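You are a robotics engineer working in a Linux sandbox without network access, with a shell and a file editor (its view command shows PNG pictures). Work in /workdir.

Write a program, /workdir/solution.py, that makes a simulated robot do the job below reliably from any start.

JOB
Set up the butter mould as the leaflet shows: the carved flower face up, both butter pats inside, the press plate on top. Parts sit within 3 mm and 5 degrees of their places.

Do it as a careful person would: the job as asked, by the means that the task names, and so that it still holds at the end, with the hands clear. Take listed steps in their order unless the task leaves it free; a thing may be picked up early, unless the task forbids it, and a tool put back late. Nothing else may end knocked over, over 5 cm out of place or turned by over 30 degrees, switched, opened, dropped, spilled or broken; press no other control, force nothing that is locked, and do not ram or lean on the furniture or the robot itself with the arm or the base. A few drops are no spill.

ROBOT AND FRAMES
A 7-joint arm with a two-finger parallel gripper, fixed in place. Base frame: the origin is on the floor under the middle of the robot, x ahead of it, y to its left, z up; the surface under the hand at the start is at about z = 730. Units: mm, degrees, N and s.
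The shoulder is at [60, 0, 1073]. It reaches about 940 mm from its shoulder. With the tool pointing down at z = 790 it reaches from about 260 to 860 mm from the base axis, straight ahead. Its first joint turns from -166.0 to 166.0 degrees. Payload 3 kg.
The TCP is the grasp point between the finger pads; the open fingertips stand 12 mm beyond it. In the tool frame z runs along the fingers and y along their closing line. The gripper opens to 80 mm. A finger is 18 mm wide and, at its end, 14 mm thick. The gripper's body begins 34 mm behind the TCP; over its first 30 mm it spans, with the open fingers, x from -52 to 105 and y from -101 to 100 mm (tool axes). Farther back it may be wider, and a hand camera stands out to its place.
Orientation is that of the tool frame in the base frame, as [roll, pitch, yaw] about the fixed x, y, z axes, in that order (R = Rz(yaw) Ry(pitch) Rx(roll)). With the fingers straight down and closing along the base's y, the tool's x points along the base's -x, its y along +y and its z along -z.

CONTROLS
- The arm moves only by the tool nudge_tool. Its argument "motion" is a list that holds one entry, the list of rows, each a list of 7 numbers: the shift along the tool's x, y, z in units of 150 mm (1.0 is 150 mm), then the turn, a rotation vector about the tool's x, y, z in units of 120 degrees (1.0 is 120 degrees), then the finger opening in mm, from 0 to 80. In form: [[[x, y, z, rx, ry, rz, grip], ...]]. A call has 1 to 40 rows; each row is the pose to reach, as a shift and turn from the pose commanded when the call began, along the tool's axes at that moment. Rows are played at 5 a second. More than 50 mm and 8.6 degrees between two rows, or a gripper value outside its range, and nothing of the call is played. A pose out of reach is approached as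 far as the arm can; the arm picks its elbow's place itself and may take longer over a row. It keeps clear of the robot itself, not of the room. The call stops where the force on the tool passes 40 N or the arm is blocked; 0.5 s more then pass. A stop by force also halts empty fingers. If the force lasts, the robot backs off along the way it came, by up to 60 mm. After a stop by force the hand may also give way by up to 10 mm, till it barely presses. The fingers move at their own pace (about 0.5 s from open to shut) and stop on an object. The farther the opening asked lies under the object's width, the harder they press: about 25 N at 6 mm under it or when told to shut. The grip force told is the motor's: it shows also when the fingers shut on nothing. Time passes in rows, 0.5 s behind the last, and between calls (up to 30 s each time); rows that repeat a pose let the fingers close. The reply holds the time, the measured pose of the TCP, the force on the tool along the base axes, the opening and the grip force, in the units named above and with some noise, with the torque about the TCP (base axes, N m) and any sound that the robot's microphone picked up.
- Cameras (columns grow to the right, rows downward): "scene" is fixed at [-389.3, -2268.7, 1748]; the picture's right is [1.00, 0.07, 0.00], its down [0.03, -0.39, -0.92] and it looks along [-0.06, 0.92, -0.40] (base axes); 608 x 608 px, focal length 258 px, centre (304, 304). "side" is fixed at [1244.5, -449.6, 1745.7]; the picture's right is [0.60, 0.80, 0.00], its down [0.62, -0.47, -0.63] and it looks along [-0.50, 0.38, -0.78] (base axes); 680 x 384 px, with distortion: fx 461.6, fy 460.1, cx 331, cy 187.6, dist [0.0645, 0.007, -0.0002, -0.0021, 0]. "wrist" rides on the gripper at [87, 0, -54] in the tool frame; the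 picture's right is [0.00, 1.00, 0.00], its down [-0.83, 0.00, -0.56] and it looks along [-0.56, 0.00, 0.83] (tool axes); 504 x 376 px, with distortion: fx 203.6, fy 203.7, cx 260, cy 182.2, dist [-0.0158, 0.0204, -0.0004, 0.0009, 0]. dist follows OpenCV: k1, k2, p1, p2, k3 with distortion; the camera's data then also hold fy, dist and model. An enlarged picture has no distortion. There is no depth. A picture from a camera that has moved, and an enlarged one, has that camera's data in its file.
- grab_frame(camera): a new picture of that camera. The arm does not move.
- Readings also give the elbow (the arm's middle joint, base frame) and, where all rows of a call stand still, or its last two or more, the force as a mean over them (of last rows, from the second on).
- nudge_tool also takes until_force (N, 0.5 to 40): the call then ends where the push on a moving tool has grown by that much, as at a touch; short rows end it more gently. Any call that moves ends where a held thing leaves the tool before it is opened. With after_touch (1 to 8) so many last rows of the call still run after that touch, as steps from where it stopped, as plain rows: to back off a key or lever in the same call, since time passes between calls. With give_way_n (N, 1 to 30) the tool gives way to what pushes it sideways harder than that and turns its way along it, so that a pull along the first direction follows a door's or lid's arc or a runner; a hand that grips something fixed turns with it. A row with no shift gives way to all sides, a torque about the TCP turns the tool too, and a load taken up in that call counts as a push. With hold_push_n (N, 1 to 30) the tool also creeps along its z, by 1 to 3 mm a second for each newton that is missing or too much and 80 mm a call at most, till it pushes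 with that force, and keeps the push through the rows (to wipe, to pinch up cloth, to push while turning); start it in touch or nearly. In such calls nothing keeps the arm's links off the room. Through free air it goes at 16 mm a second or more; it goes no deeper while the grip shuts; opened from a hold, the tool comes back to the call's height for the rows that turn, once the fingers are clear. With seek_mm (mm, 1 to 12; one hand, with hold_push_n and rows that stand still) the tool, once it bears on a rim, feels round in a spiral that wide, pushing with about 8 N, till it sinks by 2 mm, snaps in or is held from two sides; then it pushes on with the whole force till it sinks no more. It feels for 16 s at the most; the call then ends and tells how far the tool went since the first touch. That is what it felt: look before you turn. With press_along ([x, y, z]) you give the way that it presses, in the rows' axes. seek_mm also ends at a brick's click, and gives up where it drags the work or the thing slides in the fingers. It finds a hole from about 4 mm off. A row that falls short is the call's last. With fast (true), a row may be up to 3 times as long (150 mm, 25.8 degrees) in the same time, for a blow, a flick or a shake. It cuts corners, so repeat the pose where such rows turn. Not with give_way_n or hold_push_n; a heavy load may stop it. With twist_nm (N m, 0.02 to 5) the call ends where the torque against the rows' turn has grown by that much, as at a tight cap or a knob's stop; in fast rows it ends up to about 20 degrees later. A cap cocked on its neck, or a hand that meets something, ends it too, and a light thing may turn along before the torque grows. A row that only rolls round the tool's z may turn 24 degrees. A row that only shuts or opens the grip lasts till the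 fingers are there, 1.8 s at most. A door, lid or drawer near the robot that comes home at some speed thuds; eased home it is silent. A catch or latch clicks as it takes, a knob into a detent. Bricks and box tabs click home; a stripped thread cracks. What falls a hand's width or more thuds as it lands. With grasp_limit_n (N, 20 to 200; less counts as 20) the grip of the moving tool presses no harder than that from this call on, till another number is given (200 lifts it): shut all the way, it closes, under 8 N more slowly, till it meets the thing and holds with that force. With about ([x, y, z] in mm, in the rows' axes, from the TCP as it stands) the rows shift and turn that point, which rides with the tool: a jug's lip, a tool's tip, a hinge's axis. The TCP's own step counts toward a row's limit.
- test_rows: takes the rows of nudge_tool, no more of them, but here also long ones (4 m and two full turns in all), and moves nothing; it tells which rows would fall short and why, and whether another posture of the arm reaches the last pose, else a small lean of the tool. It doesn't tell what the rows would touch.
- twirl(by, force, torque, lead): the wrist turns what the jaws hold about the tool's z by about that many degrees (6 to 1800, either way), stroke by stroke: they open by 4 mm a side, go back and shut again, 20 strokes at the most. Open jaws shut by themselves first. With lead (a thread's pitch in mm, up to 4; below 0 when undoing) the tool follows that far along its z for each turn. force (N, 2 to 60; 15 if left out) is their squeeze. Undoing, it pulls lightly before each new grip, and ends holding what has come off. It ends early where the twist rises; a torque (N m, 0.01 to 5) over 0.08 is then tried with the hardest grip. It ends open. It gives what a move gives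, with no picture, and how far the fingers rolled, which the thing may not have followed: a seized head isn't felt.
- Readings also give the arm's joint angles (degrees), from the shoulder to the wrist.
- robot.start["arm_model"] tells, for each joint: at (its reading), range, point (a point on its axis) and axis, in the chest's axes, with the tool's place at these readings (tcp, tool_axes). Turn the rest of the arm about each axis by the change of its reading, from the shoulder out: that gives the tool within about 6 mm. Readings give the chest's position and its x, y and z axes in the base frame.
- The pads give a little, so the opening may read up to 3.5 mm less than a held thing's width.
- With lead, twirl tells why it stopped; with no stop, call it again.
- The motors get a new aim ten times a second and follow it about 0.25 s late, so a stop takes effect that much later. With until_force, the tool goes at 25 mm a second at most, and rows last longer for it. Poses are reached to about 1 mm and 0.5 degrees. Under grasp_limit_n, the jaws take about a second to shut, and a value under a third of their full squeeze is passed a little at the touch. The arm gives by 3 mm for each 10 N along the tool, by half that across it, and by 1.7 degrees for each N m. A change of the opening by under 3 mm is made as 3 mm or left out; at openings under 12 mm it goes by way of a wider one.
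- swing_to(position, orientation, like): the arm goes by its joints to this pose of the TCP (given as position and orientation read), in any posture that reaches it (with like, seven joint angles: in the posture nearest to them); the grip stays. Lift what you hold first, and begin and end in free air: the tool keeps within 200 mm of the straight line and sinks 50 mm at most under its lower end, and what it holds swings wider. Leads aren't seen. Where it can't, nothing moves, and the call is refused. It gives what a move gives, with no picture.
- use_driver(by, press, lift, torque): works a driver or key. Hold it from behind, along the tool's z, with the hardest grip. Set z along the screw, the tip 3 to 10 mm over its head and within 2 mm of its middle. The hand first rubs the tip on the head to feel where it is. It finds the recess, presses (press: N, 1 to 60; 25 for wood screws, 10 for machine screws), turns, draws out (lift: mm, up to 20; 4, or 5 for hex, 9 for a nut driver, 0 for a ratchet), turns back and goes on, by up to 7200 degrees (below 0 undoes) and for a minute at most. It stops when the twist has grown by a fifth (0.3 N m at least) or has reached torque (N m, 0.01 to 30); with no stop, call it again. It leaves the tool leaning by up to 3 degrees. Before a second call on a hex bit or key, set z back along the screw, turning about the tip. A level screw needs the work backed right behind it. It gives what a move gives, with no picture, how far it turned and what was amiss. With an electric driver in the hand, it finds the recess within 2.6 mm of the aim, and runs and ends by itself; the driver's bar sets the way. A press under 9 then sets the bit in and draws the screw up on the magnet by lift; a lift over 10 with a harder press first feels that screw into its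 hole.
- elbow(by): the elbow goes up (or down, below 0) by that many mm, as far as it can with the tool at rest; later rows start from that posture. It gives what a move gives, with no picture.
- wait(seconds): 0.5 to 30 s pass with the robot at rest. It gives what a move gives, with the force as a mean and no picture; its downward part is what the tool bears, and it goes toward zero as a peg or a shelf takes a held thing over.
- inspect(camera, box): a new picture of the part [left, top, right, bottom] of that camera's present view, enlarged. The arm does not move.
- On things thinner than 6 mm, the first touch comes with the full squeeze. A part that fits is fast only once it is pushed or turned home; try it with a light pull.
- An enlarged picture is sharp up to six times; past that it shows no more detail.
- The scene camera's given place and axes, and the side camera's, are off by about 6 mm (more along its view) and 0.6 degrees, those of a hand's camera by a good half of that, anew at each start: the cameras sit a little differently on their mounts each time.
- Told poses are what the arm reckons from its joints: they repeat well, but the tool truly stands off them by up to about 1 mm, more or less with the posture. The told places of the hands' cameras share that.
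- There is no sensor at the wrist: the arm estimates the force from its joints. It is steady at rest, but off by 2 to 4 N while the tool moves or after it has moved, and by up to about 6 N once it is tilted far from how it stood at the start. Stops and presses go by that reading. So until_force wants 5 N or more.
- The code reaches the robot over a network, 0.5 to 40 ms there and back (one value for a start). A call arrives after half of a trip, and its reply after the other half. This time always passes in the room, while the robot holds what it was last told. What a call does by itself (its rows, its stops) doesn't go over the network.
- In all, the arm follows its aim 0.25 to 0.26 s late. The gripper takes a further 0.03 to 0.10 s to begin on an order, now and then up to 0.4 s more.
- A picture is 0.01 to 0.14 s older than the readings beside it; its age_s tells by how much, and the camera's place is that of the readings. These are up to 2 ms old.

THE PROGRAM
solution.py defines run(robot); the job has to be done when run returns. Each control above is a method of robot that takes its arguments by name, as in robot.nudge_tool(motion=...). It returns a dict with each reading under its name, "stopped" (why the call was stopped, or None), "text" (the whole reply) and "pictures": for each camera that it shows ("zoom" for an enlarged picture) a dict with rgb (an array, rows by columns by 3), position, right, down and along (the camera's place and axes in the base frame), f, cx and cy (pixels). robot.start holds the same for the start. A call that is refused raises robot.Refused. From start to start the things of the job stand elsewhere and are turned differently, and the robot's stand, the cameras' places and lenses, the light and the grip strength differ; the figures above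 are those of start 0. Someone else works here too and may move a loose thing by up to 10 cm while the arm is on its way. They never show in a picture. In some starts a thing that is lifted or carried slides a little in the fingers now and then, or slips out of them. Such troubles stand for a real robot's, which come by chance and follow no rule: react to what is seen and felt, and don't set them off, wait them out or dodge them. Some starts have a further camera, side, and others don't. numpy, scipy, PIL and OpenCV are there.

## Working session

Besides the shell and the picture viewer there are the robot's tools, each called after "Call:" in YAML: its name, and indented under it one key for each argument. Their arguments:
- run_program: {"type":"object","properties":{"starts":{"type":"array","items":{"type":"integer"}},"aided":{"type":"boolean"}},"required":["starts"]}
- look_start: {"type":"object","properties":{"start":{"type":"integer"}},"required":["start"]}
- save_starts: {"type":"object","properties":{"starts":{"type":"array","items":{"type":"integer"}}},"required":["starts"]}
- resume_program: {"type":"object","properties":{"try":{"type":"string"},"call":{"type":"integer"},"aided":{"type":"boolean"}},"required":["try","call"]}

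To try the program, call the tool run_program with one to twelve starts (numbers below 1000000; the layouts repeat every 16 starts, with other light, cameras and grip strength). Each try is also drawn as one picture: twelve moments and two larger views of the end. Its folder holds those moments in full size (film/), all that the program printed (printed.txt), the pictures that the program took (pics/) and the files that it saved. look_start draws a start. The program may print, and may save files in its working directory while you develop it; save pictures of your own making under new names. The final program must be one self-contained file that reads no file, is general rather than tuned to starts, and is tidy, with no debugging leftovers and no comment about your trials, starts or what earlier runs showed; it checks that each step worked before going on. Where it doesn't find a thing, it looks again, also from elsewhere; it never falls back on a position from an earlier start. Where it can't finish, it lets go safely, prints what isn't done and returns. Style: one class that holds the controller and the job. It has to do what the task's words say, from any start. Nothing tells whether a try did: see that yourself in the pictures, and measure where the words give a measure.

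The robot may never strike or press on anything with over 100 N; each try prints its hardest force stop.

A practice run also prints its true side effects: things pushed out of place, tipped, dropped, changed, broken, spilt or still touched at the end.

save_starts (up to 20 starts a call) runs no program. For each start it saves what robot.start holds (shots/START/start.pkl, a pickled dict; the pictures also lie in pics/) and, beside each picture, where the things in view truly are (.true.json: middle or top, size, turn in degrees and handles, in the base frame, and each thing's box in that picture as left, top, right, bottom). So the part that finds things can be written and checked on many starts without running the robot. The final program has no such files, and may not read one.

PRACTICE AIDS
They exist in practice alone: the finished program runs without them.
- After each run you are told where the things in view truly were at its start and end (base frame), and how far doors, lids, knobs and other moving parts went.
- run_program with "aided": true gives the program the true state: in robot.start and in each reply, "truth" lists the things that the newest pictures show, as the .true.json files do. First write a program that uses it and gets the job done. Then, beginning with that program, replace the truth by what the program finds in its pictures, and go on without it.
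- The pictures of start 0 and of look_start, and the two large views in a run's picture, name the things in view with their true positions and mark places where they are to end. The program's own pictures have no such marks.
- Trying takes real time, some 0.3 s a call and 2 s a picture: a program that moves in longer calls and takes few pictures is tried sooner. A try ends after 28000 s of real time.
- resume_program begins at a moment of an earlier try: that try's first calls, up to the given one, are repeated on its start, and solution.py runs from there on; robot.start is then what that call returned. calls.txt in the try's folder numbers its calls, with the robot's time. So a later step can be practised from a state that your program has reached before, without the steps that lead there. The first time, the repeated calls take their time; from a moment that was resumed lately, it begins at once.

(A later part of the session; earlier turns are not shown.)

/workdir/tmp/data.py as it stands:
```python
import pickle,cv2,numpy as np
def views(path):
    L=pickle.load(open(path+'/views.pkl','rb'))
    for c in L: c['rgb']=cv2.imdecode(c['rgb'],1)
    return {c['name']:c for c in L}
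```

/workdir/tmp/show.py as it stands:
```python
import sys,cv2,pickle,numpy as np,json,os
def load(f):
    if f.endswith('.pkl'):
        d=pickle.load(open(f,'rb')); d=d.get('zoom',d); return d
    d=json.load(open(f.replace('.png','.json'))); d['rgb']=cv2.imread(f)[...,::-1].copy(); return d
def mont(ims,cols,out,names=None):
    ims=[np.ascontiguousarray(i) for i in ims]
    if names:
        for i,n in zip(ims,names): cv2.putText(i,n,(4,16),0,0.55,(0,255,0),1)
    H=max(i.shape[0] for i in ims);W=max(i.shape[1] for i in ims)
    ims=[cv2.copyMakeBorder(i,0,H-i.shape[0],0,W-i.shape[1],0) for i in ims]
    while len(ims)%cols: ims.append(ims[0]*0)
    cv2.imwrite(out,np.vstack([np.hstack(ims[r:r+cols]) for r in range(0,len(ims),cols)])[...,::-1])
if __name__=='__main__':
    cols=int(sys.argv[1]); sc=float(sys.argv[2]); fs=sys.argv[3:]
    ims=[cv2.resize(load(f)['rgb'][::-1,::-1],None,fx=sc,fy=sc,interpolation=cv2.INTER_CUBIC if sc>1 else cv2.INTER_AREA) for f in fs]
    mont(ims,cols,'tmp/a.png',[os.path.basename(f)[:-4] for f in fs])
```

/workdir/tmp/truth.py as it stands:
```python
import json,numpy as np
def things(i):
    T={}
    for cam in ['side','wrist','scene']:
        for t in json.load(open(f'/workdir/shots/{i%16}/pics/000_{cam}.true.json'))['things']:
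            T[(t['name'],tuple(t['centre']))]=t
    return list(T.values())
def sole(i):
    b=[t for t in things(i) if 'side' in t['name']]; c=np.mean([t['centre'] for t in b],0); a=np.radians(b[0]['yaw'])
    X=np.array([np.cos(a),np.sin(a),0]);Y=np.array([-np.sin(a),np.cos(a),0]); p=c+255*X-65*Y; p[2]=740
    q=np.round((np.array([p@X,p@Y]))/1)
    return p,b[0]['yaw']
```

View /workdir/tmp/sheet5017.png

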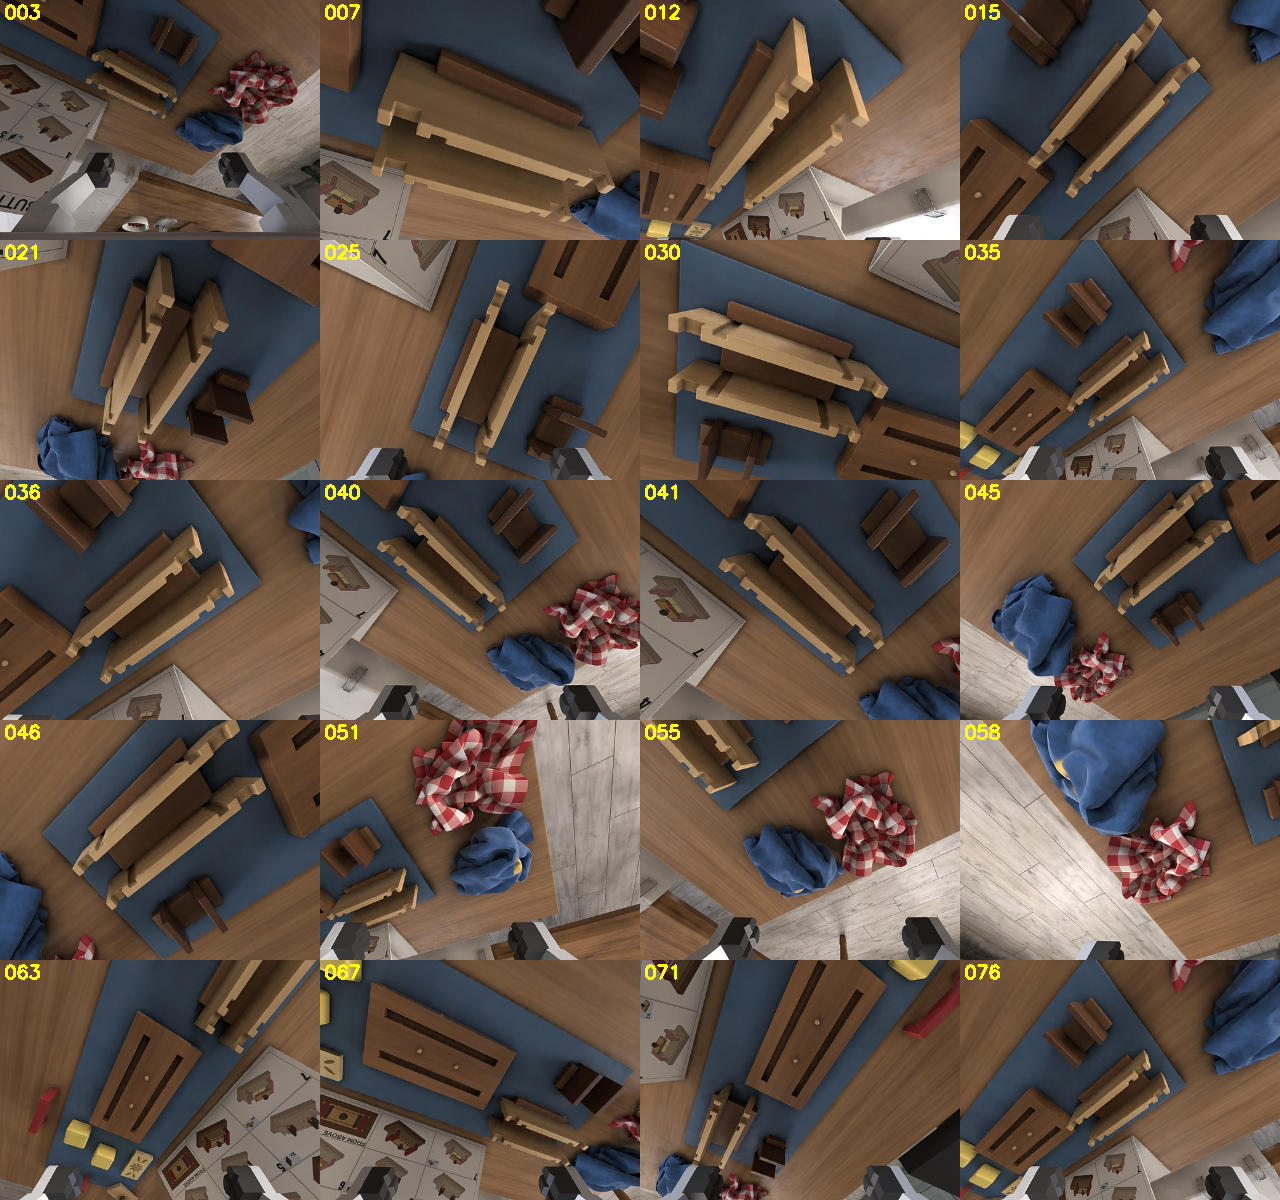

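```bash
cd /workdir && sed -n 1400,1905p solution.py
```

```text
        return True

    def find_racked(self, kind, views):
        """A board of a kind that stands in a slot of its rack and is not yet known; None if there is none."""
        slots = [self.board.pose @ slot for slot in RACK_SLOTS.get(kind, [])]
        slots = [slot for slot in slots if all(apart(slot, part.pose)[0] > 20 for part in self.parts)]
        return identify(kind, views, slots, (5, 5, 1, 1.5, 1.5, 2), self.bodies())

    def find_loose(self, kind, views, fallen):
        """The best fit of one more part of a kind, upright or if asked also fallen; None if there is none."""
        bodies, groups = self.bodies(), []
        for view in views:
            add_depth(view, bodies)
        if kind not in RACK_SLOTS:
            maps = [evidence(kind, view, None) for view in views]
            groups += silhouettes(SHAPES[kind], views, maps, self.board.pose, False, self.random)
        if fallen:
            maps = [evidence(kind, view, view.earlier) for view in views]
            groups += silhouettes(SHAPES[kind], views, maps, self.board.pose, True, self.random)
            groups.append([self.sole.pose @ STEPS[kind][seat] for seat in self.open_seats(kind)])
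            if kind in self.last_seen:
                groups.append([self.last_seen[kind]])
        finds = [identify(kind, views, guesses, (6, 6, 5, 5, 5, 6), bodies) for guesses in groups]
        for found in [found for found in finds if found and found.support < PLAIN]:
            along = np.eye(3)[np.ptp(found.shape.bounds, axis=0).argmax()]
            guesses = [found.pose @ pose(share * along * np.ptp(found.shape.bounds, axis=0))
                       for share in np.linspace(-0.45, 0.45, 19)]
            finds.append(identify(kind, views, guesses, (6, 6, 3, 2, 2, 2), bodies))
        return max(filter(None, finds), key=lambda found: found.score, default=None)

    def discover(self, scans, fallen=True, least_support=0.0):
        """Looks in the views of some zones for the parts that are lacking, if asked also for fallen ones."""
        views = [*chain(*scans.values())]
        for kind in ("side", "end", "pat", "clamp", "flower", "press"):
            while kind in self.lacking():
                racked = self.find_racked(kind, views)
                found = racked or self.find_loose(kind, views, fallen)
                if not found or found.support < least_support:
                    break
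                if kind == "end" and abs(found.pose[2, 1]) > abs(found.pose[2, 2]):
                    found.pose = quarter_turned(found)
                vars(found).update(kind=kind, racked=found is racked, seat=None, aside=False, checks=0)
                self.parts.append(found)
                self.level(found, views)
                self.note_seat(found)

    def scan(self, zone):
        """Wide views of a zone from three sides. In the centre, an enlarged view of the mould follows each."""
        views, square = [], carry(self.board.pose, zone + lattice((-200, 200), (-200, 200), [0]))
        for roll in (70, -15, -110):
            self.face(square.mean(0), roll, 340, 20)
            views.append(self.look(points=square))
            if zone == CENTRE:
                views.append(self.look(self.sole, *filter(self.on_mould, self.parts)))
        for view, earlier in zip_longest(views, self.earlier.get(zone, [])):
            view.earlier = earlier
        return views

    def remember(self, scans):
        """Keeps the views of some zones to tell later what has changed there, provided that all they show is known."""
        if not self.lacking():
            for view in chain(*scans.values()):
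                add_depth(view, self.bodies())
                view.earlier = None
            self.earlier.update(scans)

    def scan_mould(self):
        """Scans the centre and follows the mould to where it stands. A part that is lacking may lie over it."""
        for _ in range(2):
            views = self.scan(CENTRE)
            if self.see_mould(views[1::2]):
                return views
            self.see_mould(views[::2], far=True)
        if not self.lacking():
            raise RuntimeError("the mould was not found")
        return views

    def first_survey(self):
        """Finds the mould, the parts and the leaflet."""
        views = self.find_mould()
        scans = {zone: self.scan(zone) for zone in ZONES[:3]}
        self.discover(scans, fallen=False)
        self.find_leaflet([*views, *chain(*scans.values())])
        self.remember(scans)

    def survey(self, near):
        """Takes stock anew: at the mould, and then zone by zone, from a point outwards, until no part is lacking.

        A doubtful find counts only if no zone shows a better one.
        """
        scans = {CENTRE: self.scan_mould()}
        near = carry(inverse(self.board.pose), near)
        zones = sorted(ZONES, key=lambda zone: np.linalg.norm(near - zone) - zone[1])
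        for zone in zones:
            scans[zone] = scans.get(zone) or self.scan(zone)
            self.check_loose(carry(self.board.pose, zone), scans[zone])
            self.discover(scans, least_support=PLAIN)
            if zone == zones[0] and not self.check_built(scans[CENTRE][1::2]):
                self.discover(scans, least_support=PLAIN)
            if not self.lacking():
                break
        self.discover(scans)
        self.remember(scans)
        for part in self.loose("end"):
            if not part.racked:
                self.read_grain(part)

    def read_grain(self, part):
        """Looks at the face of a fallen end board, whose grain tells its width from its height."""
        middle = middle_of(part)
        roll, slant = max(product(range(-135, 91, 45), (20, 50)),
                          key=lambda way: abs(self.sight(middle, *way) @ part.pose[:3, 0]))
        self.face(middle, roll, 170, slant, 25 - slant)
        views = [self.look(part)]
        if self.confirm(part, views, (3, 3, 2, 2, 2, 2)) and not grain_agrees(views[0], part, self.bodies(part)):
            part.pose = quarter_turned(part)

    def check_loose(self, middle, views):
        """Measures the loose parts round a point anew, and forgets those that are no longer there."""
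        for part in self.loose(*STEPS):
            if np.linalg.norm(middle_of(part) - middle) < 260 and not self.on_mould(part):
                there = self.confirm(part, views, (3, 3, 2, 2, 2, 3))
                if there:
                    self.level(part, views)
                elif there is False:
                    self.forget(part)

    def check_built(self, views):
        """Checks each part on the mould that others don't cover. Returns whether all of them are still there."""
        built, count = sorted(filter(self.on_mould, self.parts), key=step_of, reverse=True), len(self.parts)
        for part in built:
            if part.seat is None or all(other.kind != COVERED_BY.get(part.kind) for other in built):
                self.check_part(part, views)
        return len(self.parts) == count

    def check_mould(self):
        """Looks the mould over from three sides."""
        views = self.scan_mould()
        self.check_built(views[1::2])
        self.remember({CENTRE: views})

    def check_part(self, part, views):
        """Measures a part that was put in its seat, and notes whether it sits there."""
        place, others = part.pose, self.bodies(part)
        there = self.confirm(part, views, (2, 2, 1.5, 2, 2, 2))
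        if there is False or there and part.support < 0.75:
            found = identify(part.kind, views, [place], (6, 6, 6, 7, 7, 6), others)
            if found and (not there or found.support > max(part.support + LEAD, 0.82)):
                part.pose, part.support = found.pose, found.support
            elif not there:
                self.forget(part)
        self.note_seat(part)
        part.checks += 1

    def see_grip(self, view):
        """Measures how the held part lies in the hand.

        A view tells little along its sight, least of a board seen edge-on, so a wide slip counts only if it shows.
        """
        part, others = self.held, self.bodies(self.held)
        shape, spreads = part.shape, np.array([(1.2, 0.6, 1.2, 0.4, 1.2, 0.4), (6, 0.6, 6, 0.4, 10, 0.4)])
        if part.kind == "end" and abs(self.grip[1, 0]) > 0.9:
            spreads[0, [0, 4]] = 0.3
        if part.kind == "press":
            spreads[:, [3, 5]] = 1.5
        if part.kind == "pat":
            spreads[0] = 4, 0.6, 4, 0.03, 0.03, 0.4
            give = np.abs(self.grip[1, :3]) * (self.width - self.gap - 0.3) / 2
            shape = make_shape(shape.bounds + [give, -give], bevel=shape.bevel)
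        found, slipped = (fit([view], shape, self.tool @ self.grip, spread, others, self.tool) for spread in spreads)
        if slipped.support > found.support + LEAD and seen_shift(view, found, slipped.pose, others) > 3:
            found = slipped
        if found.support < 0.5:
            raise RuntimeError(f"the {NAMES[part.kind]} could not be made out in the hand")
        part.pose, self.grip = found.pose, inverse(self.tool) @ found.pose

    def true_seat(self, kind, seat, view):
        """A seat's pose, fitted to the side boards where a view shows them."""
        nominal = self.sole.pose @ STEPS[kind][seat]
        if kind in ("flower", "side"):
            return nominal
        along = [STEPS[kind][seat][0, 3]] if kind in ("end", "clamp") else [end[0, 3] for end in STEPS["end"]]
        meant, seen = [], []
        for board in self.seated("side"):
            others = self.bodies(board)
            found = fit([view], board.shape, board.pose, (0.7, 0.7, 0.3, 0.5, 0.1, 0.3), others)
            if found.support < 0.6:
                found = fit([view], board.shape, board.pose, (0.7, 0.5, 0.3, 1.3, 0.1, 0.3), others, board.pose)
            if found.points > 60 and found.support < 0.45:
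                raise RuntimeError("a side board is out of place")
            points = [(x * STEPS["side"][board.seat][0, 0], 0, 76) for x in along]
            meant += list(carry(board.pose, points))
            seen += list(carry(found.pose, points))
        meant, seen = (np.array(points)[:, :2] @ [1, 1j] for points in (meant, seen))
        angle = np.angle(np.vdot(meant - meant.mean(), seen - seen.mean()), deg=True)
        return (shift(seen.mean().real, seen.mean().imag) @ turn("z", angle)
                @ shift(-meant.mean().real, -meant.mean().imag) @ nominal)

    def see_work(self, seat):
        """Measures the held part and its seat in one picture. Returns where to aim; None if the mould has gone."""
        self.held.pose = self.tool @ self.grip
        view = self.look(self.held, self.sole)
        self.see_grip(view)
        aside = pose(AIM_OFF.get(self.held.kind, 0) * self.tool[:3, 0] * (1, 1, 0))
        return aside @ self.true_seat(self.held.kind, seat, view) if self.see_mould([view]) else None

    def seek_mould(self):
        """Looks for the mould from higher up, with a part in the hand."""
        views = []
        self.rise(80, stride=15)
        for back in (0, 90):
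            self.cross(pose(back * unit((self.shoulder - self.aim[:3, 3]) * [1, 1, 0])) @ self.aim)
            self.held.pose = self.tool @ self.grip
            views.append(self.look())
        if not self.see_mould(views, far=True):
            raise RuntimeError("the mould is no longer where it was")

    # ------------------------------------------------------------ taking and putting down

    def plan(self, part, targets):
        return plan_transfer(part, targets, self.ground(part), self.shoulder, self.lens, self.failed_tools)

    def look_closely(self, part, tool):
        """Measures a part from above a pose of the tool. If it fits much worse than before, it has been moved."""
        self.opening = 80.0
        self.travel(shift(z=corners_of(part)[:, 2].max() + 55 - tool[2, 3]) @ tool)
        views, before = [self.look(part)], part.support
        if not self.confirm(part, views, (4, 4, 2, 3, 3, 3)) or part.support < 0.75 * before:
            self.lose(part, "is no longer where it was")
        if part.kind == "pat" and not self.on_mould(part):
            found = best_fit(part.kind, views, [part.pose], (1.5, 1.5, 1, 1, 1, 1), self.bodies(part))
            part.pose = found.pose if found else part.pose
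        self.level(part, views)

    def pick(self, part, plan, targets):
        """Looks at a part from close by, takes it and lifts it. Returns the plan as carried out, if one is left."""
        name = NAMES[part.kind]
        for _ in range(3):
            self.look_closely(part, plan.tool)
            earlier, plan = plan, self.plan(part, targets)
            if not plan:
                return None
            if (apart(earlier.tool, plan.tool) < (25, 20)).all():
                break
        away = way_out(plan.tool[:3, 1])
        above = pose((corners_of(part)[:, 2].max() + 30 - plan.tool[2, 3]) * away) @ plan.tool
        if apart(earlier.tool, plan.tool)[1] > 20:
            self.cross(above)
        self.set_opening(plan.opening)
        self.failed_tools.append(plan.tool)
        if self.feel(above, plan.tool) and apart(self.tool, plan.tool)[0] > 2.5:
            raise RuntimeError(f"the hand met something on its way to the {name}")
        self.squeeze(plan.width - (SOFT_SQUEEZE if part.kind == "pat" else FIRM_SQUEEZE))
        if not -4 < self.gap - plan.width < 3:
            self.set_opening(plan.opening)
            raise RuntimeError(f"the fingers missed the {name}")
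        self.failed_tools.pop()
        self.grip = from_step(to_step(inverse(self.tool) @ plan.tool) * [1, 0, 1, 0, 1, 0]) @ inverse(plan.grip)
        self.held, self.width, part.racked, part.aside = part, plan.width, False, False
        self.move(pose(18 * away) @ self.aim, stride=4)
        return plan

    def let_go(self, opening):
        """Opens the fingers, draws them out from under the part if need be, and lifts the hand."""
        part, self.held = self.held, None
        part.pose = self.tool @ self.grip
        self.set_opening(opening)
        retreat = np.array([self.aim @ shift(z=-back) for back in range(0, 61, 5)])
        free = headroom(height_map(self.board.pose, [part]), retreat, hand_points(opening, self.lens)) > -3
        if not free[0]:
            self.move(retreat[min(free.argmax() + 1, 12) if free.any() else -1], stride=6)
        self.rise(max(corners_of(part)[:, 2].max() + 20 - self.aim[2, 3], 2))
        self.opening = 80.0
        self.rise(45, stride=15)

    def set_down(self, target, release):
        """Stands the held part on a free spot and checks that it stays there."""
        part = self.held
        self.travel(shift(z=25) @ target @ inverse(self.grip))
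        part.pose = self.tool @ self.grip
        self.see_grip(self.look(part))
        if not self.feel(shift(z=15) @ target @ inverse(self.grip)):
            self.land(target @ inverse(self.grip))
        self.let_go(release)
        part.aside = True
        views = [self.look(part)]
        if not self.confirm(part, views, (4, 4, 3, 3, 3, 4)):
            self.lose(part, "did not stay where it was put")
        self.level(part, views)

    def carry_aside(self, part, stances):
        """Takes a part to a free spot in one of some stances. Returns whether there was a way."""
        targets = handy_places(part, stances, self.ground(part), self.shoulder, self.lens)
        plan = self.plan(part, targets)
        plan = plan and self.pick(part, plan, targets)
        if plan:
            self.set_down(plan.target, plan.release)
        return plan is not None

    def slide(self, part, target=None):
        """Slides a low part with the fingertips, to a target or into the open. Returns whether that was of use."""
        for looked in (False, True):
            plan = plan_slide(part, self.ground(part), self.shoulder, self.lens, target)
            if not plan:
                return False
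            if not looked:
                self.look_closely(part, plan.way[0])
        self.set_opening(plan.opening)
        if self.feel(*(shift(z=height) @ plan.way[0] for height in (25, 2.5))):
            raise RuntimeError(f"the hand met something on its way to the {NAMES[part.kind]}")
        if part.kind != "pat":
            self.move(shift(z=-2) @ plan.way[0], stride=1, until_force=SOFT_PUSH)
        for stretch in ([plan.way[0]] * 6, *np.array_split(plan.way, len(plan.way) // 20 + 1)):
            self.play(shift(z=self.aim[2, 3] - plan.way[0][2, 3]) @ stretch, press_along=(-self.aim[2, :3]).tolist(),
                      hold_push_n=SOFT_PUSH if part.kind == "pat" else FIRM_PUSH)
            if not -6 < plan.way[0][2, 3] - self.tool[2, 3] < plan.sinking + 6:
                break
        self.rise(20 + plan.sinking)
        self.opening = 80.0
        self.rise(50, stride=15)
        views = [self.look(*(Record(shape=part.shape, pose=place) for place in plan.places))]
        found = identify(part.kind, views, plan.places, (8, 8, 1, 1, 1, 6), self.bodies(part))
        if not found:
            self.lose(part, "was not seen after sliding it")
        distance = distance_between(part, found)
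        part.pose, part.support = found.pose, found.support
        self.level(part, views)
        return target is not None or distance > 4

    def make_way(self, part):
        """Brings a part that can't go straight to its seat one step nearer to that."""
        choices = [] if part.aside and upright(part) else [[np.eye(4)]]
        if len(next_stances(part)) > 1:
            choices.append(next_stances(part))
        if not upright(part) and not part.aside:
            choices.append([stance_of(part)])
        if any(self.carry_aside(part, stances) for stances in choices) or self.slide(part):
            return
        for other in sorted(self.loose(*STEPS), key=lambda other: distance_between(part, other)):
            if 0 < distance_between(part, other) < 170 and not other.racked and not other.aside:
                if self.carry_aside(other, [stance_of(other)]) or self.slide(other):
                    return
        self.lose(part, "can't be taken as it lies")

    def free_hand(self):
        """Puts down what is held, or opens the fingers a little, and lifts the hand."""
        part = self.held
        if not part:
            self.set_opening(min(self.gap + 8, 80))
            self.rise(max(TABLE_HEIGHT + 170 - self.aim[2, 3], 5), stride=10)
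            return
        part.pose = self.tool @ self.grip
        ground = self.ground(part)
        places = spare_places(part, [stance_of(part)], ground, self.shoulder)
        plan = best_placing(part.shape, inverse(self.grip)[None], 0, self.width, places, with_margins(ground),
                            self.shoulder, self.lens)
        if np.isfinite(plan.cost):
            self.set_down(plan.target, plan.release)
        else:
            self.feel(shift(z=TABLE_HEIGHT - self.aim[2, 3]) @ self.aim)
            self.let_go(min(self.width + 8, 80))

    # ------------------------------------------------------------ building

    def seat_targets(self, kind, seat):
        lift = shift(z=PAT_FALL if kind == "pat" else 0)
        return [lift @ self.sole.pose @ STEPS[kind][seat] @ turned for turned in alike(kind)]

    def choose(self, kind):
        """The next part of a kind, its seat and the plan to take it there, such that the other is served well too."""
        loose, seats = self.loose(kind), self.open_seats(kind)
        if not loose:
            raise RuntimeError(f"no {NAMES[kind]} was found")
        plans = {(index, seat): self.plan(part, self.seat_targets(kind, seat)) if upright(part) else None
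                 for (index, part), seat in product(enumerate(loose), seats)}
        costs = {pair: plan.cost if plan else 100 for pair, plan in plans.items()}
        pairs = min((list(enumerate(order)) for order in permutations(seats, len(loose))),
                    key=lambda pairs: sum(costs[pair] for pair in pairs))
        index, seat = min(pairs, key=lambda pair: (not self.on_mould(loose[pair[0]]), costs[pair]))
        return loose[index], seat, plans[index, seat]

    def insert(self, plan, seat):
        """Works the held part into its seat and lowers it; backs out and tries anew where it catches."""
        part, kind = self.held, self.held.kind
        turned = min(alike(kind), key=lambda turned: apart(self.sole.pose @ STEPS[kind][seat] @ turned, plan.target)[1])
        place = None
        for attempt in range(6):
            way = [at @ turned for at in way_in(kind, attempt)]
            above = shift(z=max(32 - ENTRIES[kind][1][0][2], 15)) @ way[0]
            if place is None:
                self.cross(self.sole.pose @ STEPS[kind][seat] @ above @ inverse(self.grip))
                place = self.see_work(seat)
            if place is None:
                self.seek_mould()
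                continue
            for at in (above, way[0]):
                if place is not None and not self.feel(place @ at @ inverse(self.grip)):
                    place = self.see_work(seat)
            if place is not None and not self.feel(*(place @ at @ inverse(self.grip) for at in way), force=2 * TOUCH):
                place = self.see_work(seat)
                entered = place is not None and (apart(place @ way[-1], part.pose) < 2.8).all()
                if entered and self.lower(place @ turned, seat, plan.release):
                    return
            depth = (self.sole.pose @ STEPS[kind][seat] @ above - self.aim @ self.grip)[2, 3]
            self.rise(max(depth, 3), stride=4)
        raise RuntimeError(f"the {NAMES[kind]} would not go in")

    def guide_down(self, goal, seat):
        """Takes an end board down its grooves in stages, each time away from a side board that it makes lean.

        Returns the tool's goal, so corrected.
        """
        for height in (52, 32, 14):
            if self.feel(shift(z=height) @ goal):
                break
            place, middle = self.see_work(seat), self.sole.pose @ STEPS["end"][seat]
            if place is not None:
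                lean = 2 * (inverse(middle) @ place)[1, 3] / SHAPES["side"].bounds[1, 2]
                goal = pose(-lean * (height + 18) * middle[:3, 1]) @ goal
        return goal

    def lower(self, place, seat, release):
        """Lowers the held part to a place, a pat as far as the fingers can follow. Returns whether it got there."""
        if self.held.kind == "pat":
            tool = levelled(place, place[:3, 3]) @ inverse(self.grip)
            ground = widened(self.ground(self.held), 1)
            goal = shift(z=1.5 - headroom(ground, tool, hand_points(release, self.lens))) @ tool
            self.feel(goal)
        else:
            way = (place - self.aim @ self.grip)[:3, 3]
            goal = pose(way if self.held.kind == "press" else way * UP) @ self.aim
            self.land(self.guide_down(goal, seat) if self.held.kind == "end" else goal)
        return self.tool[2, 3] - goal[2, 3] < 2.5

    def check_placed(self, part, seat):
        """Looks whether a part sits in its seat."""
        part.pose = self.seat_pose(part, seat)
        self.check_mould()
        if part.seat is None:
            raise RuntimeError(f"the {NAMES[part.kind]} does not sit in its place")

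    def advance(self, kind):
        """Puts one more part of a kind in its place, or makes way for that."""
        for part, seat in product(self.loose(kind), self.open_seats(kind)):
            place = self.seat_pose(part, seat)
            sunk = kind == "pat" and abs(middle_of(part)[2] - carry(place, part.shape.middle)[2]) < 2.5
            if sunk and upright(part) and self.misfit(part, seat)[0] < 29 and self.slide(part, place):
                return self.check_placed(part, seat)
        for part in sorted(filter(self.on_mould, self.parts), key=step_of, reverse=True):
            if part.kind != kind and (part.seat is None or (kind, part.kind) == ("side", "end")):
                part.seat = None
                self.make_way(part)
                return self.check_mould()
        part, seat, plan = self.choose(kind)
        plan = plan and self.pick(part, plan, self.seat_targets(kind, seat))
        if not plan:
            return self.make_way(part)
        self.insert(plan, seat)
        self.let_go(plan.release)
        return self.check_placed(part, seat)

    def undone(self):
        return [kind for kind in STEPS if self.open_seats(kind)]

    def build(self, near):
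        """Takes stock and does the steps that are left."""
        if not self.sole:
            self.first_survey()
        if self.lacking() or near is not None:
            self.survey(self.tool[:3, 3] if near is None else near)
        for _ in range(30):
            if not self.undone():
                return
            self.advance(self.undone()[0])
        raise RuntimeError("the work makes no headway")

    def work(self):
        """Does the job, going on after setbacks, and leaves the hand empty and clear."""
        near = None
        for _ in range(PATIENCE):
            try:
                if self.held or self.aim[2, 3] < TABLE_HEIGHT + 165:
                    self.free_hand()
                self.build(near)
                break
            except (RuntimeError, self.robot.Refused) as setback:
                print(f"Setback: {setback}.")
                near = self.tool[:3, 3]
        self.withdraw()
        if self.undone():
            print("Not done:", ", ".join(NAMES[kind] for kind in self.undone()))
        else:
            print("The butter mould is set up.")

    def withdraw(self):
        for _ in range(3):
            try:
                self.free_hand()
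                if not self.held:
                    return
            except (RuntimeError, self.robot.Refused) as setback:
                print(f"Setback: {setback}.")


def run(robot):
    ButterMould(robot).work()
```

```bash
cd /workdir && cat runs/047_start5017/pics/000_wrist.json; cat runs/047_start5017/pics/003_zoom.json; ls shots | wc -l; ls shots | tr '\n' ' '; ls runs | wc -l; cat tmp/rec.py; cat src/dev.py | head -80; df -h /workdir | tail -1
```

```text
{"position": [229.2, 351.1, 1042.4], "right": [-0.0002, 1.0, -0.0008], "down": [0.8271, 0.0007, 0.562], "along": [0.562, -0.0006, -0.8271], "f": 203.6, "cx": 260.0, "cy": 182.2, "fy": 203.7, "dist": [-0.0158, 0.0204, -0.0004, 0.0009, 0], "model": "radial", "age_s": 0.044}{"position": [568.3, 294.9, 1101.6], "right": [-0.499, 0.8666, 0.0017], "down": [0.7162, 0.4113, 0.5638], "along": [0.4879, 0.2825, -0.8259], "f": 204.2, "cx": 259.6, "cy": 182.3, "age_s": 0.04}32
0 1 10 11 12 13 14 15 16 17 18 19 2 20 21 22 23 24 25 26 27 28 29 3 30 31 4 5 6 7 8 9 151
exec(open('/workdir/tmp/lib.py').read())
ALL=dict(SHAPES,sole=SOLE,leaflet=LEAFLET,zone=LEAFLET_ZONE,board=WORK_BOARD)
class Rec:
        s.d=pickle.load(open(f'/workdir/runs/{path}/rec.pkl','rb')); s.fits=s.d['fits']; s.cache={}
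        if int(path[:3])<=25: t=s.d['tint']; s.d['tint']=np.float32([t[0]+t[1],t[1]-t[0],t[2]])
    def view(s,i):
        if i not in s.cache:
            c=dict(s.d['views'][i]); c['rgb']=cv2.imdecode(c['rgb'],1); s.cache[i]=mk(c,s.d['E'],s.d['tint']); s.cache[i].id=i
        return s.cache[i]
    def shape(s,k): f=s.fits[k]; return Record(**f['shape']) if f.get('shape') else ALL[f['name']]
    def bodies(s,k): return [Record(shape=ALL[n],pose=p,name=n) for n,p in s.fits[k]['bodies']]
    def showfit(s,k,which='pose',others=False):
        f=s.fits[k]; out=[]
        for i in f['views'][-3:]:
            v=s.view(i); im=draw(v,[Record(shape=s.shape(k),pose=f[which])],s.bodies(k))
            if others: im=draw(v,[b for b in s.bodies(k) if b.name not in('zone','board','leaflet')],s.bodies(k)+[Record(shape=s.shape(k),pose=f[which])],im,(255,0,255))
            out.append(im)
        return out
if __name__=='__main__':
    r=Rec(sys.argv[1]); ims=[]
    for a in sys.argv[3:]:
        if a[0]=='v': ims.append(r.view(int(a[1:])).rgb)
        elif a[0]=='e': ims+=r.showfit(int(a[1:]),'expected')
        elif a[0]=='o': ims+=r.showfit(int(a[1:]),'pose',True)
        else: ims+=r.showfit(int(a))
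    mont([i[::-1,::-1] for i in ims],int(sys.argv[2]),'/workdir/tmp/a.png')


# ================================================================ development logging
import pickle, time, traceback
np.set_printoptions(precision=2, suppress=True, linewidth=220)
_log = open("log.txt", "w")
_rec = dict(views=[], fits=[])
def LOG(*a):
    print(*a, file=_log, flush=True)
_names = {id(v): k for k, v in SHAPES.items()}
_names.update({id(SOLE): "sole", id(LEAFLET): "leaflet", id(LEAFLET_ZONE): "zone", id(WORK_BOARD): "board"})
_fit = fit
_job = None
def rel(T):
    return to_step(inverse(_job.sole.pose) @ T) if _job.sole else to_step(T)
def fit(views, shape, expected, spread, bodies, frame=None):
    r = _fit(views, shape, expected, spread, bodies, frame)
    ids = [v.id for v in views]
    name = _names.get(id(shape), "mould")
    _rec["fits"].append(dict(views=ids, name=name, pose=r.pose.copy(), expected=expected.copy(), support=r.support, spread=spread,
                             shape=dict(vars(shape)) if name == "mould" and len(_rec["fits"]) < 3000 else None,
                             frame=frame, bodies=[(_names.get(id(b.shape)), b.pose.copy()) for b in bodies]))
    LOG(f"      fit#{len(_rec['fits'])-1}", name, "v", ids if len(ids) < 5 else f"{ids[0]}..{ids[-1]}", *([] if name == "mould" else [rel(r.pose)]), "d", to_step(inverse(expected) @ r.pose), f"s={r.support:.2f} e={r.error:.2f} n={r.points}")
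    return r
def _wrap(name, show):
    f = getattr(ButterMould, name)
    def g(self, *a, **k):
        if name not in ("plan", "misfit", "see_work"):
            LOG(f"> {name}", *[x if isinstance(x, (str, int, float)) else getattr(x, "kind", "") for x in a], f"t={self.time:.0f} call={_calls[0]} cpu={time.process_time() - _t0:.0f}")
        try:
            r = f(self, *a, **k)
        except Exception as e:
            LOG(f"! {name}: {e!r}")
            raise
        t = show and show(self, a, r)
        if t: LOG(f"< {name}", t)
        return r
    setattr(ButterMould, name, g)
def _plan(p):
    return "none" if not p else f"cost={p.cost:.2f} grip={to_step(p.grip @ pose(rotation=DOWN))} w={p.width} open={p.opening} rel={p.release} target={rel(p.target)}"
for _n, _s in dict(find_mould=lambda s, a, r: f"{to_step(s.sole.pose)} E={to_step(s.mount_error)} tint={s.sole_tint} board={rel(s.board.pose)}",
                   survey=lambda s, a, r: "".join(f"\n   {p.kind} {rel(p.pose)} seat={p.seat} racked={p.racked}" for p in s.parts),
                   first_survey=lambda s, a, r: "".join(f"\n   {p.kind} {rel(p.pose)} seat={p.seat} racked={p.racked}" for p in s.parts),
                   find_loose=lambda s, a, r: f"{a[0]} " + (f"{rel(r.pose)} mid {middle_of(r)} s={r.support:.2f} c={r.colour:.2f} e={r.error:.2f} n={r.points}" if r else "None"),
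                   plan=lambda s, a, r: _plan(r), pick=lambda s, a, r: f"gap={s.gap} at {to_step(a[0].pose)}", insert=lambda s, a, r: f"held at {rel(s.tool @ s.grip)}",
                   see_work=lambda s, a, r: f"seat {None if r is None else rel(r)} grip {to_step(inverse(s.grip) @ pose(rotation=DOWN))}",
                   lower=lambda s, a, r: f"{r} {rel(s.tool @ s.grip)}", misfit=lambda s, a, r: f"{a[0].kind} {r}" if r[0] < 15 else "",
                   let_go=None, advance=None, build=None, make_way=None, carry_aside=lambda s, a, r: f"{r}", slide=lambda s, a, r: f"{r} {rel(a[0].pose)}",
                   set_down=None, free_hand=None, check_mould=None, seek_mould=None, check_placed=None).items():
    _wrap(_n, _s)
_read = ButterMould.read
def read(self, reply):
    _read(self, reply); self.time = reply["time"]; self.reply = reply
ButterMould.read = read
_play = ButterMould.play
def play(self, path, gaps=(), **limits):
    try:
        return _play(self, path, gaps, **limits)
    finally:
        r = self.reply; p = posture(self.tool, self.shoulder)
        LOG("    play", len(path), *[k[0] for k in limits], rel(self.tool)[:3], "err", to_step(inverse(path[-1]) @ self.tool)[:3], f"gap={self.gap} g={r['grasp_force']} F={r['contact_force']} str={p.stretch:.0f} J={[round(j) for j in r['joint angles']]}", (r["stopped"] or "")[:60],
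            *[l[:100] for l in r["text"].split("\n") if any(w in l for w in ("sound", "heard", "thud", "reach", "microphone"))])
ButterMould.play = play
_view_of = ButterMould.view_of
def view_of(self, picture):
    v = _view_of(self, picture); v.id = len(_rec["views"])
    d = dict(picture); d["rgb"] = cv2.imencode(".png", d["rgb"])[1]
    _rec["views"].append(dict(d, tool=self.tool, gap=self.gap, joints=self.reply["joint angles"]))
    return v
ButterMould.view_of = view_of
_calls = [0]
def _counted(robot):
    def count(f):
        def g(**k):
            _calls[0] += 1
            return f(**k)
        return g
    return Record(start=robot.start, Refused=robot.Refused, **{n: count(getattr(robot, n)) for n in ("nudge_tool", "inspect", "elbow", "wait")})
_build = ButterMould.build
def build(self, near):
/dev/vda        252G   13G   69G  16% /
```

View /workdir/runs/047_start5017/pics/000_wrist.png

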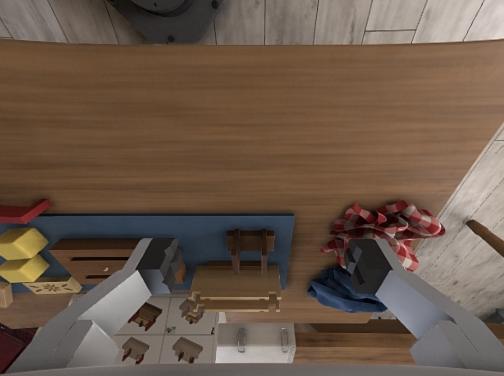

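```bash
cd /workdir && cat tmp/lib.py; ls runs/047_start5017/pics | sed -n 1,8p; ls runs | awk -F_ '{print $1}' | sort | uniq -c | tr '\n' ' '; ls runs/*/rec.pkl | wc -l; ls shots/0 shots/0/*|head -30
```

```text
import sys,time,pickle; sys.path[:0]=['/workdir/tmp']
for _f in ('geo','fit','plan'):
    try: exec(compile(open(f'/workdir/src/{_f}.py').read(),f'/workdir/src/{_f}.py','exec'))
    except FileNotFoundError: pass
from data import views as loadviews
from show import mont
from truth import things, sole as truesole
np.set_printoptions(precision=2,suppress=True,linewidth=200)
def mk(c,E=np.eye(4),ref=0):
    told=camera_pose(c); rgb=c['rgb'].astype(np.float32)
    b=hand_boxes(c['gap'],np.zeros(3))[:-1]+[[-1.5],[1.5]]
    l=np.log(cv2.GaussianBlur(rgb,(0,0),1.2)+4)
    return Record(told=told,camera=told@E,f=c['f'],centre=np.array([c['cx'],c['cy']])-.5,rgb=c['rgb'],name=c.get('name'),
       hand=Record(pose=c['tool'],shape=Record(boxes=b,bounds=np.array([b[:,0].min(0),b[:,1].max(0)]))),
       image=cv2.GaussianBlur(rgb,(0,0),0.9),tints=np.dstack([l[...,0]+l[...,2]-2*l[...,1],l[...,2]-l[...,0],l[...,1]])-np.float32(ref))
def draw(v,items,bodies=(),im=None,col=(0,255,0)):
    im=v.rgb.copy() if im is None else im
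    for b in items:
        l=outline(v,b.shape,b.pose,b.pose,[o for o in bodies if o is not b])
        for a in l.pixels: cv2.circle(im,tuple(int(x*8) for x in a),6,col,-1,cv2.LINE_AA,3)
    return im
KIND={'carved flower plate':'flower','grooved side board':'side','dark end board':'end','red clamp':'clamp','butter pat':'pat','knobbed press plate':'press','butter mould sole':'sole'}
def trueparts(s):
    out=[]
    for t in things(s):
        if t['name'] in KIND:
            k=KIND[t['name']]; out.append((k,shift(*t['centre'])@turn('z',t['yaw'])@shift(z=-t['size'][2]/2),t['tilt']))
    return out
000_scene.json
000_scene.png
000_side.json
000_side.png
000_wrist.json
000_wrist.png
003_zoom.json
003_zoom.png
      1 002       1 003       1 004       1 005       1 006       1 007       6 008       2 009       1 011       1 012       2 013       1 014       1 015       1 016       4 017       4 018       1 019       1 020       1 021       1 022       5 023       5 024       4 025       4 026       4 027       4 028       1 029       4 030       4 031       4 032       4 033       4 034       8 035       8 036       8 037       3 038       1 039       1 040       1 041       8 042       1 043       8 044       8 045       8 046       8 047 95
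shots/0/start.pkl

shots/0:
pics
start.pkl

shots/0/pics:
000_scene.json
000_scene.png
000_scene.true.json
000_side.json
000_side.png
000_side.true.json
000_wrist.json
000_wrist.png
000_wrist.true.json
```

Call:
save_starts:
  starts: [5017]

```text
shots/5017: start.pkl, pics/000_scene.true.json, pics/000_wrist.true.json, pics/000_side.true.json
```

```bash
cd /workdir && grep -h "< find_mould" runs/04[2-5]*/log.txt | cut -c1-200 | head -8; sed -n 1,22p runs/045_start4016/log.txt | cut -c1-200; sed -n 80,120p src/dev.py; awk '$2>700 && $2<1300' runs/047_start5017/calls.txt | awk '{printf "%s:%s:%s ", $1,$2,substr($4,1,1)}'
```

```text
< find_mould [430.75 558.25 739.68  -0.1   -0.07 -45.06] E=[-1.68 -1.85  3.02  0.01  0.17  0.14] tint=[-0.04 -0.77  4.24] board=[ 0.23 10.11 -0.11  0.06  0.1   0.04]
< find_mould [650.51  39.81 739.62  -0.13   0.11 -89.93] E=[ 1.91 -3.04 -3.75  0.01 -0.16  0.02] tint=[ 0.03 -0.79  4.32] board=[-0.21 10.23 -0.06  0.15  0.02 -0.01]
< find_mould [466.97 522.62 739.88  -0.2   -0.02 -44.95] E=[-2.51  2.48  0.94  0.04 -0.05 -0.01] tint=[-0.03 -0.74  4.33] board=[ 0.92 10.11 -0.06  0.17  0.09 -0.01]
< find_mould [749.62 139.8  739.82   0.37   0.   -90.02] E=[ 3.2  -1.62  5.58  0.33 -0.23  0.01] tint=[-0.01 -0.74  4.41] board=[-1.05 10.2  -0.11 -0.24 -0.24  0.02]
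< find_mould [649.36  -9.92 739.69  -0.2    0.09 -90.  ] E=[ 1.66  2.38  8.8  -0.03  0.14  0.14] tint=[-0.04 -0.72  4.24] board=[-0.83 10.19 -0.05  0.18  0.08 -0.01]
< find_mould [649.87  90.19 739.49   0.22  -0.01 -90.09] E=[-1.88 -3.48  3.04  0.23 -0.04  0.3 ] tint=[-0.01 -0.68  4.23] board=[-2.2  10.22 -0.08 -0.15 -0.13  0.03]
< find_mould [466.32 523.96 739.79   0.16  -0.09 -45.23] E=[-0.82  0.44 -2.8   0.34 -0.08  0.04] tint=[-0.07 -0.76  4.28] board=[ 0.35  9.97 -0.13 -0.18  0.02 -0.01]
< find_mould [396.35 593.48 739.78  -0.02  -0.11 -45.  ] E=[ 1.81 -1.24 -5.51 -0.02  0.13  0.12] tint=[-0.03 -0.75  4.41] board=[-0.43 10.22 -0.08 -0.02  0.11  0.01]
> build  t=0 call=0 cpu=0
> first_survey t=0 call=0 cpu=0
> find_mould t=0 call=0 cpu=0
    play 13 [ 667.8   35.1 1049.1] err [0.5  0.09 0.02] gap=80.1 g=0.0 F=[-1.7, -1.2, -0.2] str=552 J=[27, 13, -25, 107, 6, 62, -4] 
    play 1 [ 667.7   34.7 1049.2] err [ 0.62 -0.3  -0.08] gap=80.1 g=0.1 F=[-1.6, -1.0, 0.0] str=552 J=[27, 13, -25, 107, 6, 62, -4] 
      fit#0 sole v [1] [746.93  42.12 738.39  -0.02   0.21 -90.11] d [ 2.88  1.93 -1.61 -0.14  0.12 -0.11] s=0.99 e=0.17 n=370
    play 4 [664.1  36.3 932. ] err [-0.54 -0.45  0.08] gap=80.1 g=0.2 F=[-1.0, -0.9, 1.1] str=452 J=[28, 16, -23, 129, 17, 17, -13] 
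    play 1 [664.1  36.4 931.9] err [-0.52 -0.35  0.17] gap=80.1 g=0.1 F=[-1.0, -0.9, 0.9] str=452 J=[28, 16, -23, 129, 17, 17, -13] 
    play 15 [723.9 136.9 923.7] err [ 0.16 -0.09  0.23] gap=80.1 g=0.1 F=[-1.0, -0.6, 0.5] str=598 J=[58, 46, -51, 96, 11, 54, 87] 
    play 1 [724.1 136.9 923.8] err [0.07 0.1  0.16] gap=80.1 g=0.0 F=[0.0, 1.0, 0.6] str=598 J=[29, 34, -14, 95, -21, 55, 106] 
    play 8 [756.6  18.2 951.1] err [-0.22 -0.52 -0.89] gap=80.1 g=0.1 F=[-1.7, -0.4, -0.5] str=638 J=[-2, 37, 0, 82, 14, 68, 58] 
    play 1 [757.3  19.1 950. ] err [0.03 0.48 0.31] gap=80.1 g=0.0 F=[-2.0, -0.5, -0.2] str=638 J=[-2, 37, 0, 82, 14, 68, 58] 
    play 20 [753.2 -44.9 927. ] err [0.1  0.49 0.64] gap=80.1 g=0.1 F=[-1.9, -0.6, -0.2] str=629 J=[-29, 41, 26, 86, 8, 62, -84] 
    play 3 [753.3 -55.5 923.6] err [ 0.32 -0.09  0.26] gap=80.1 g=0.1 F=[-2.2, -1.5, -0.2] str=630 J=[-33, 42, 30, 86, 5, 62, -106] 
    play 1 [753.3 -55.5 923.7] err [ 0.28 -0.09  0.17] gap=80.1 g=0.0 F=[-1.8, -1.6, 0.6] str=630 J=[-27, 40, 22, 85, 12, 63, -109] 
    play 8 [744.2  98.6 943.1] err [-0.15 -0.47 -0.02] gap=80.1 g=0.1 F=[-1.2, 0.4, -0.5] str=623 J=[10, 36, 5, 87, -30, 66, -65] 
    play 1 [743.9  98.5 943.3] err [ 0.   -0.16 -0.17] gap=80.1 g=0.1 F=[-1.3, 0.3, -0.6] str=623 J=[10, 36, 5, 87, -30, 66, -65] 
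    play 15 [726.9  42.4 966.3] err [-0.2   0.37 -0.17] gap=80.1 g=0.0 F=[-0.4, -0.6, -0.7] str=588 J=[-19, 29, 26, 97, -15, 57, -166] 
    play 1 [726.9  42.8 966.3] err [-0.21 -0.03 -0.17] gap=80.1 g=0.1 F=[-0.4, -0.7, 1.4] str=588 J=[0, 27, 4, 97, -3, 56, -173] 
      fit#1 sole v [2] [747.64  41.36 737.51   0.16   0.36 -89.93] d [ 0.76  0.71 -0.88  0.01  0.21  0.19] s=0.99 e=0.11 n=370
      fit#2 sole v [3] [750.06  41.99 737.02   0.44  -0.06 -89.86] d [ 0.12  3.13 -1.37  0.46  0.12  0.25] s=0.98 e=0.17 n=359
      fit#3 sole v [4] [748.86  43.47 738.72   0.14   0.09 -90.1 ] d [-1.36  1.92  0.32  0.17  0.03  0.01] s=1.00 e=0.08 n=316
def build(self, near):
    _rec.setdefault("states", {})[_calls[0]] = pickle.dumps({k: v for k, v in vars(self).items() if k not in ("robot", "reply", "earlier")})
    _rec.setdefault("earlier", {})[_calls[0]] = {z: [(v.id, v.camera, v.bodies) for v in vs] for z, vs in self.earlier.items()}
    return _build(self, near)
ButterMould.build = build
_remember = ButterMould.remember
def remember(self, scans):
    _remember(self, scans)
    for v in chain(*scans.values()):
        v.bodies = [(_names.get(id(b.shape)), b.pose.copy()) for b in self.bodies()]
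ButterMould.remember = remember
_find_loose = ButterMould.find_loose
def find_loose(self, kind, views, fallen):
    if fallen:
        _rec.setdefault("searches", []).append(dict(kind=kind, call=_calls[0], state=pickle.dumps({k: v for k, v in vars(self).items() if k not in ("robot", "reply", "earlier")}),
            views=[(v.id, v.camera, v.earlier and (v.earlier.id, v.earlier.camera, v.earlier.bodies)) for v in views]))
    return _find_loose(self, kind, views, fallen)
ButterMould.find_loose = find_loose
_t0 = time.process_time()
def run(robot):
    global _job, PATIENCE
    PATIENCE = 16
    _job = ButterMould(_counted(robot))
    try:
        _job.work()
    except Exception as e:
        LOG(traceback.format_exc()); print("CRASHED", repr(e))
    _rec.update(E=_job.mount_error, tint=_job.sole_tint, sole=_job.sole and _job.sole.pose, mount=_job.mount, board=_job.board and _job.board.pose)
    pickle.dump(_rec, open("rec.pkl", "wb"))
    print("views", len(_rec["views"]), f"cpu {time.process_time() - _t0:.0f}")
# forced drops, for practising the recovery
DROPS, FAR = {}, 0.3
_cross = ButterMould.cross
def cross(self, target):
    if not self.held or self.held.kind not in DROPS or _dropped.get(self.held.kind):
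        return _cross(self, target)
    rng = np.random.default_rng(int(abs(self.shoulder.sum() * 1e3 + self.robot.start["pictures"]["wrist"]["f"] * 1e3 + self.sole.pose[0, 3] * 100)) + len(_dropped))
    _dropped[self.held.kind] = True
    if rng.random() > DROPS[self.held.kind]:
        return _cross(self, target)
    way = route(self.aim, target, self.shoulder, 12)
225:724.3:n 226:725.2:n 227:726.1:n 228:726.2:i 229:729.4:n 230:730.3:n 231:730.3:i 232:733.8:n 233:734.7:n 234:734.7:i 235:769.4:n 236:771.0:n 237:771.9:n 238:771.9:i 239:775.1:n 240:776.0:n 241:776.1:i 242:779.6:n 243:780.5:e 244:781.4:n 245:781.4:i 246:816.1:n 247:817.4:n 248:818.4:n 249:818.4:i 250:821.6:n 251:822.5:n 252:822.5:i 253:826.0:n 254:827.2:e 255:828.1:n 256:828.2:i 257:862.9:n 258:865.0:n 259:866.0:e 260:867.0:n 261:867.0:i 262:867.0:i 263:870.2:n 264:871.2:n 265:871.2:i 266:871.2:i 267:874.6:n 268:875.6:n 269:875.6:i 270:875.6:i 271:881.0:n 272:882.5:n 273:883.7:e 274:884.6:n 275:884.6:i 276:884.6:i 277:887.9:n 278:888.8:n 279:888.8:i 280:888.9:i 281:892.3:n 282:893.2:n 283:893.2:i 284:893.3:i 285:898.4:n 286:899.5:n 287:900.4:n 288:900.5:i 289:903.7:n 290:904.6:n 291:904.6:i 292:908.1:n 293:908.9:e 294:909.8:n 295:909.8:i 296:944.5:n 297:945.9:n 298:946.8:n 299:946.8:i 300:950.0:n 301:950.9:n 302:951.0:i 303:954.4:n 304:955.5:e 305:956.4:n 306:956.4:i 307:984.8:n 308:986.7:n 309:987.6:n 310:987.6:i 311:990.9:n 312:991.8:n 313:991.8:i 314:995.2:n 315:996.2:n 316:996.2:i 317:1030.9:n 318:1033.2:n 319:1034.0:e 320:1035.0:n 321:1035.0:i 322:1038.2:n 323:1039.0:e 324:1039.9:n 325:1040.0:i 326:1043.4:n 327:1044.3:n 328:1044.3:i 329:1079.0:n 330:1080.4:n 331:1081.3:n 332:1081.3:i 333:1084.6:n 334:1085.7:e 335:1086.6:n 336:1086.7:i 337:1090.1:n 338:1090.9:e 339:1091.8:n 340:1091.8:i 341:1124.7:n 342:1124.8:i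 343:1126.8:n 344:1130.7:n 345:1133.3:n 346:1135.0:n 347:1138.5:n 348:1139.3:e 349:1142.3:n 350:1142.3:i 351:1143.7:n 352:1144.8:n 353:1146.5:n 354:1148.4:n 355:1149.7:n 356:1149.8:i 357:1153.1:n 358:1154.6:e 359:1155.5:n 360:1155.5:i 361:1155.5:i 362:1158.8:n 363:1159.7:n 364:1159.7:i 365:1159.8:i 366:1163.2:n 367:1164.1:n 368:1164.2:i 369:1164.2:i 370:1183.3:n 371:1184.9:n 372:1185.8:n 373:1185.8:i 374:1185.8:i 375:1189.1:n 376:1190.0:n 377:1190.0:i 378:1190.0:i 379:1193.5:n 380:1194.5:n 381:1194.5:i 382:1194.5:i 383:1212.5:n 384:1214.0:n 385:1214.9:n 386:1214.9:i 387:1214.9:i 388:1218.2:n 389:1219.1:n 390:1219.1:i 391:1219.2:i 392:1222.7:n 393:1223.6:n 394:1223.6:i 395:1223.7:i 396:1243.6:n 397:1245.1:n 398:1246.0:n 399:1246.1:i 400:1246.1:i 401:1249.4:n 402:1250.3:n 403:1250.3:i 404:1250.4:i 405:1253.8:n 406:1254.8:n 407:1254.8:i 408:1254.8:i 409:1289.5:n 410:1291.7:n 411:1292.6:n 412:1292.6:i 413:1295.9:n 414:1296.8:n 415:1296.8:i 
```

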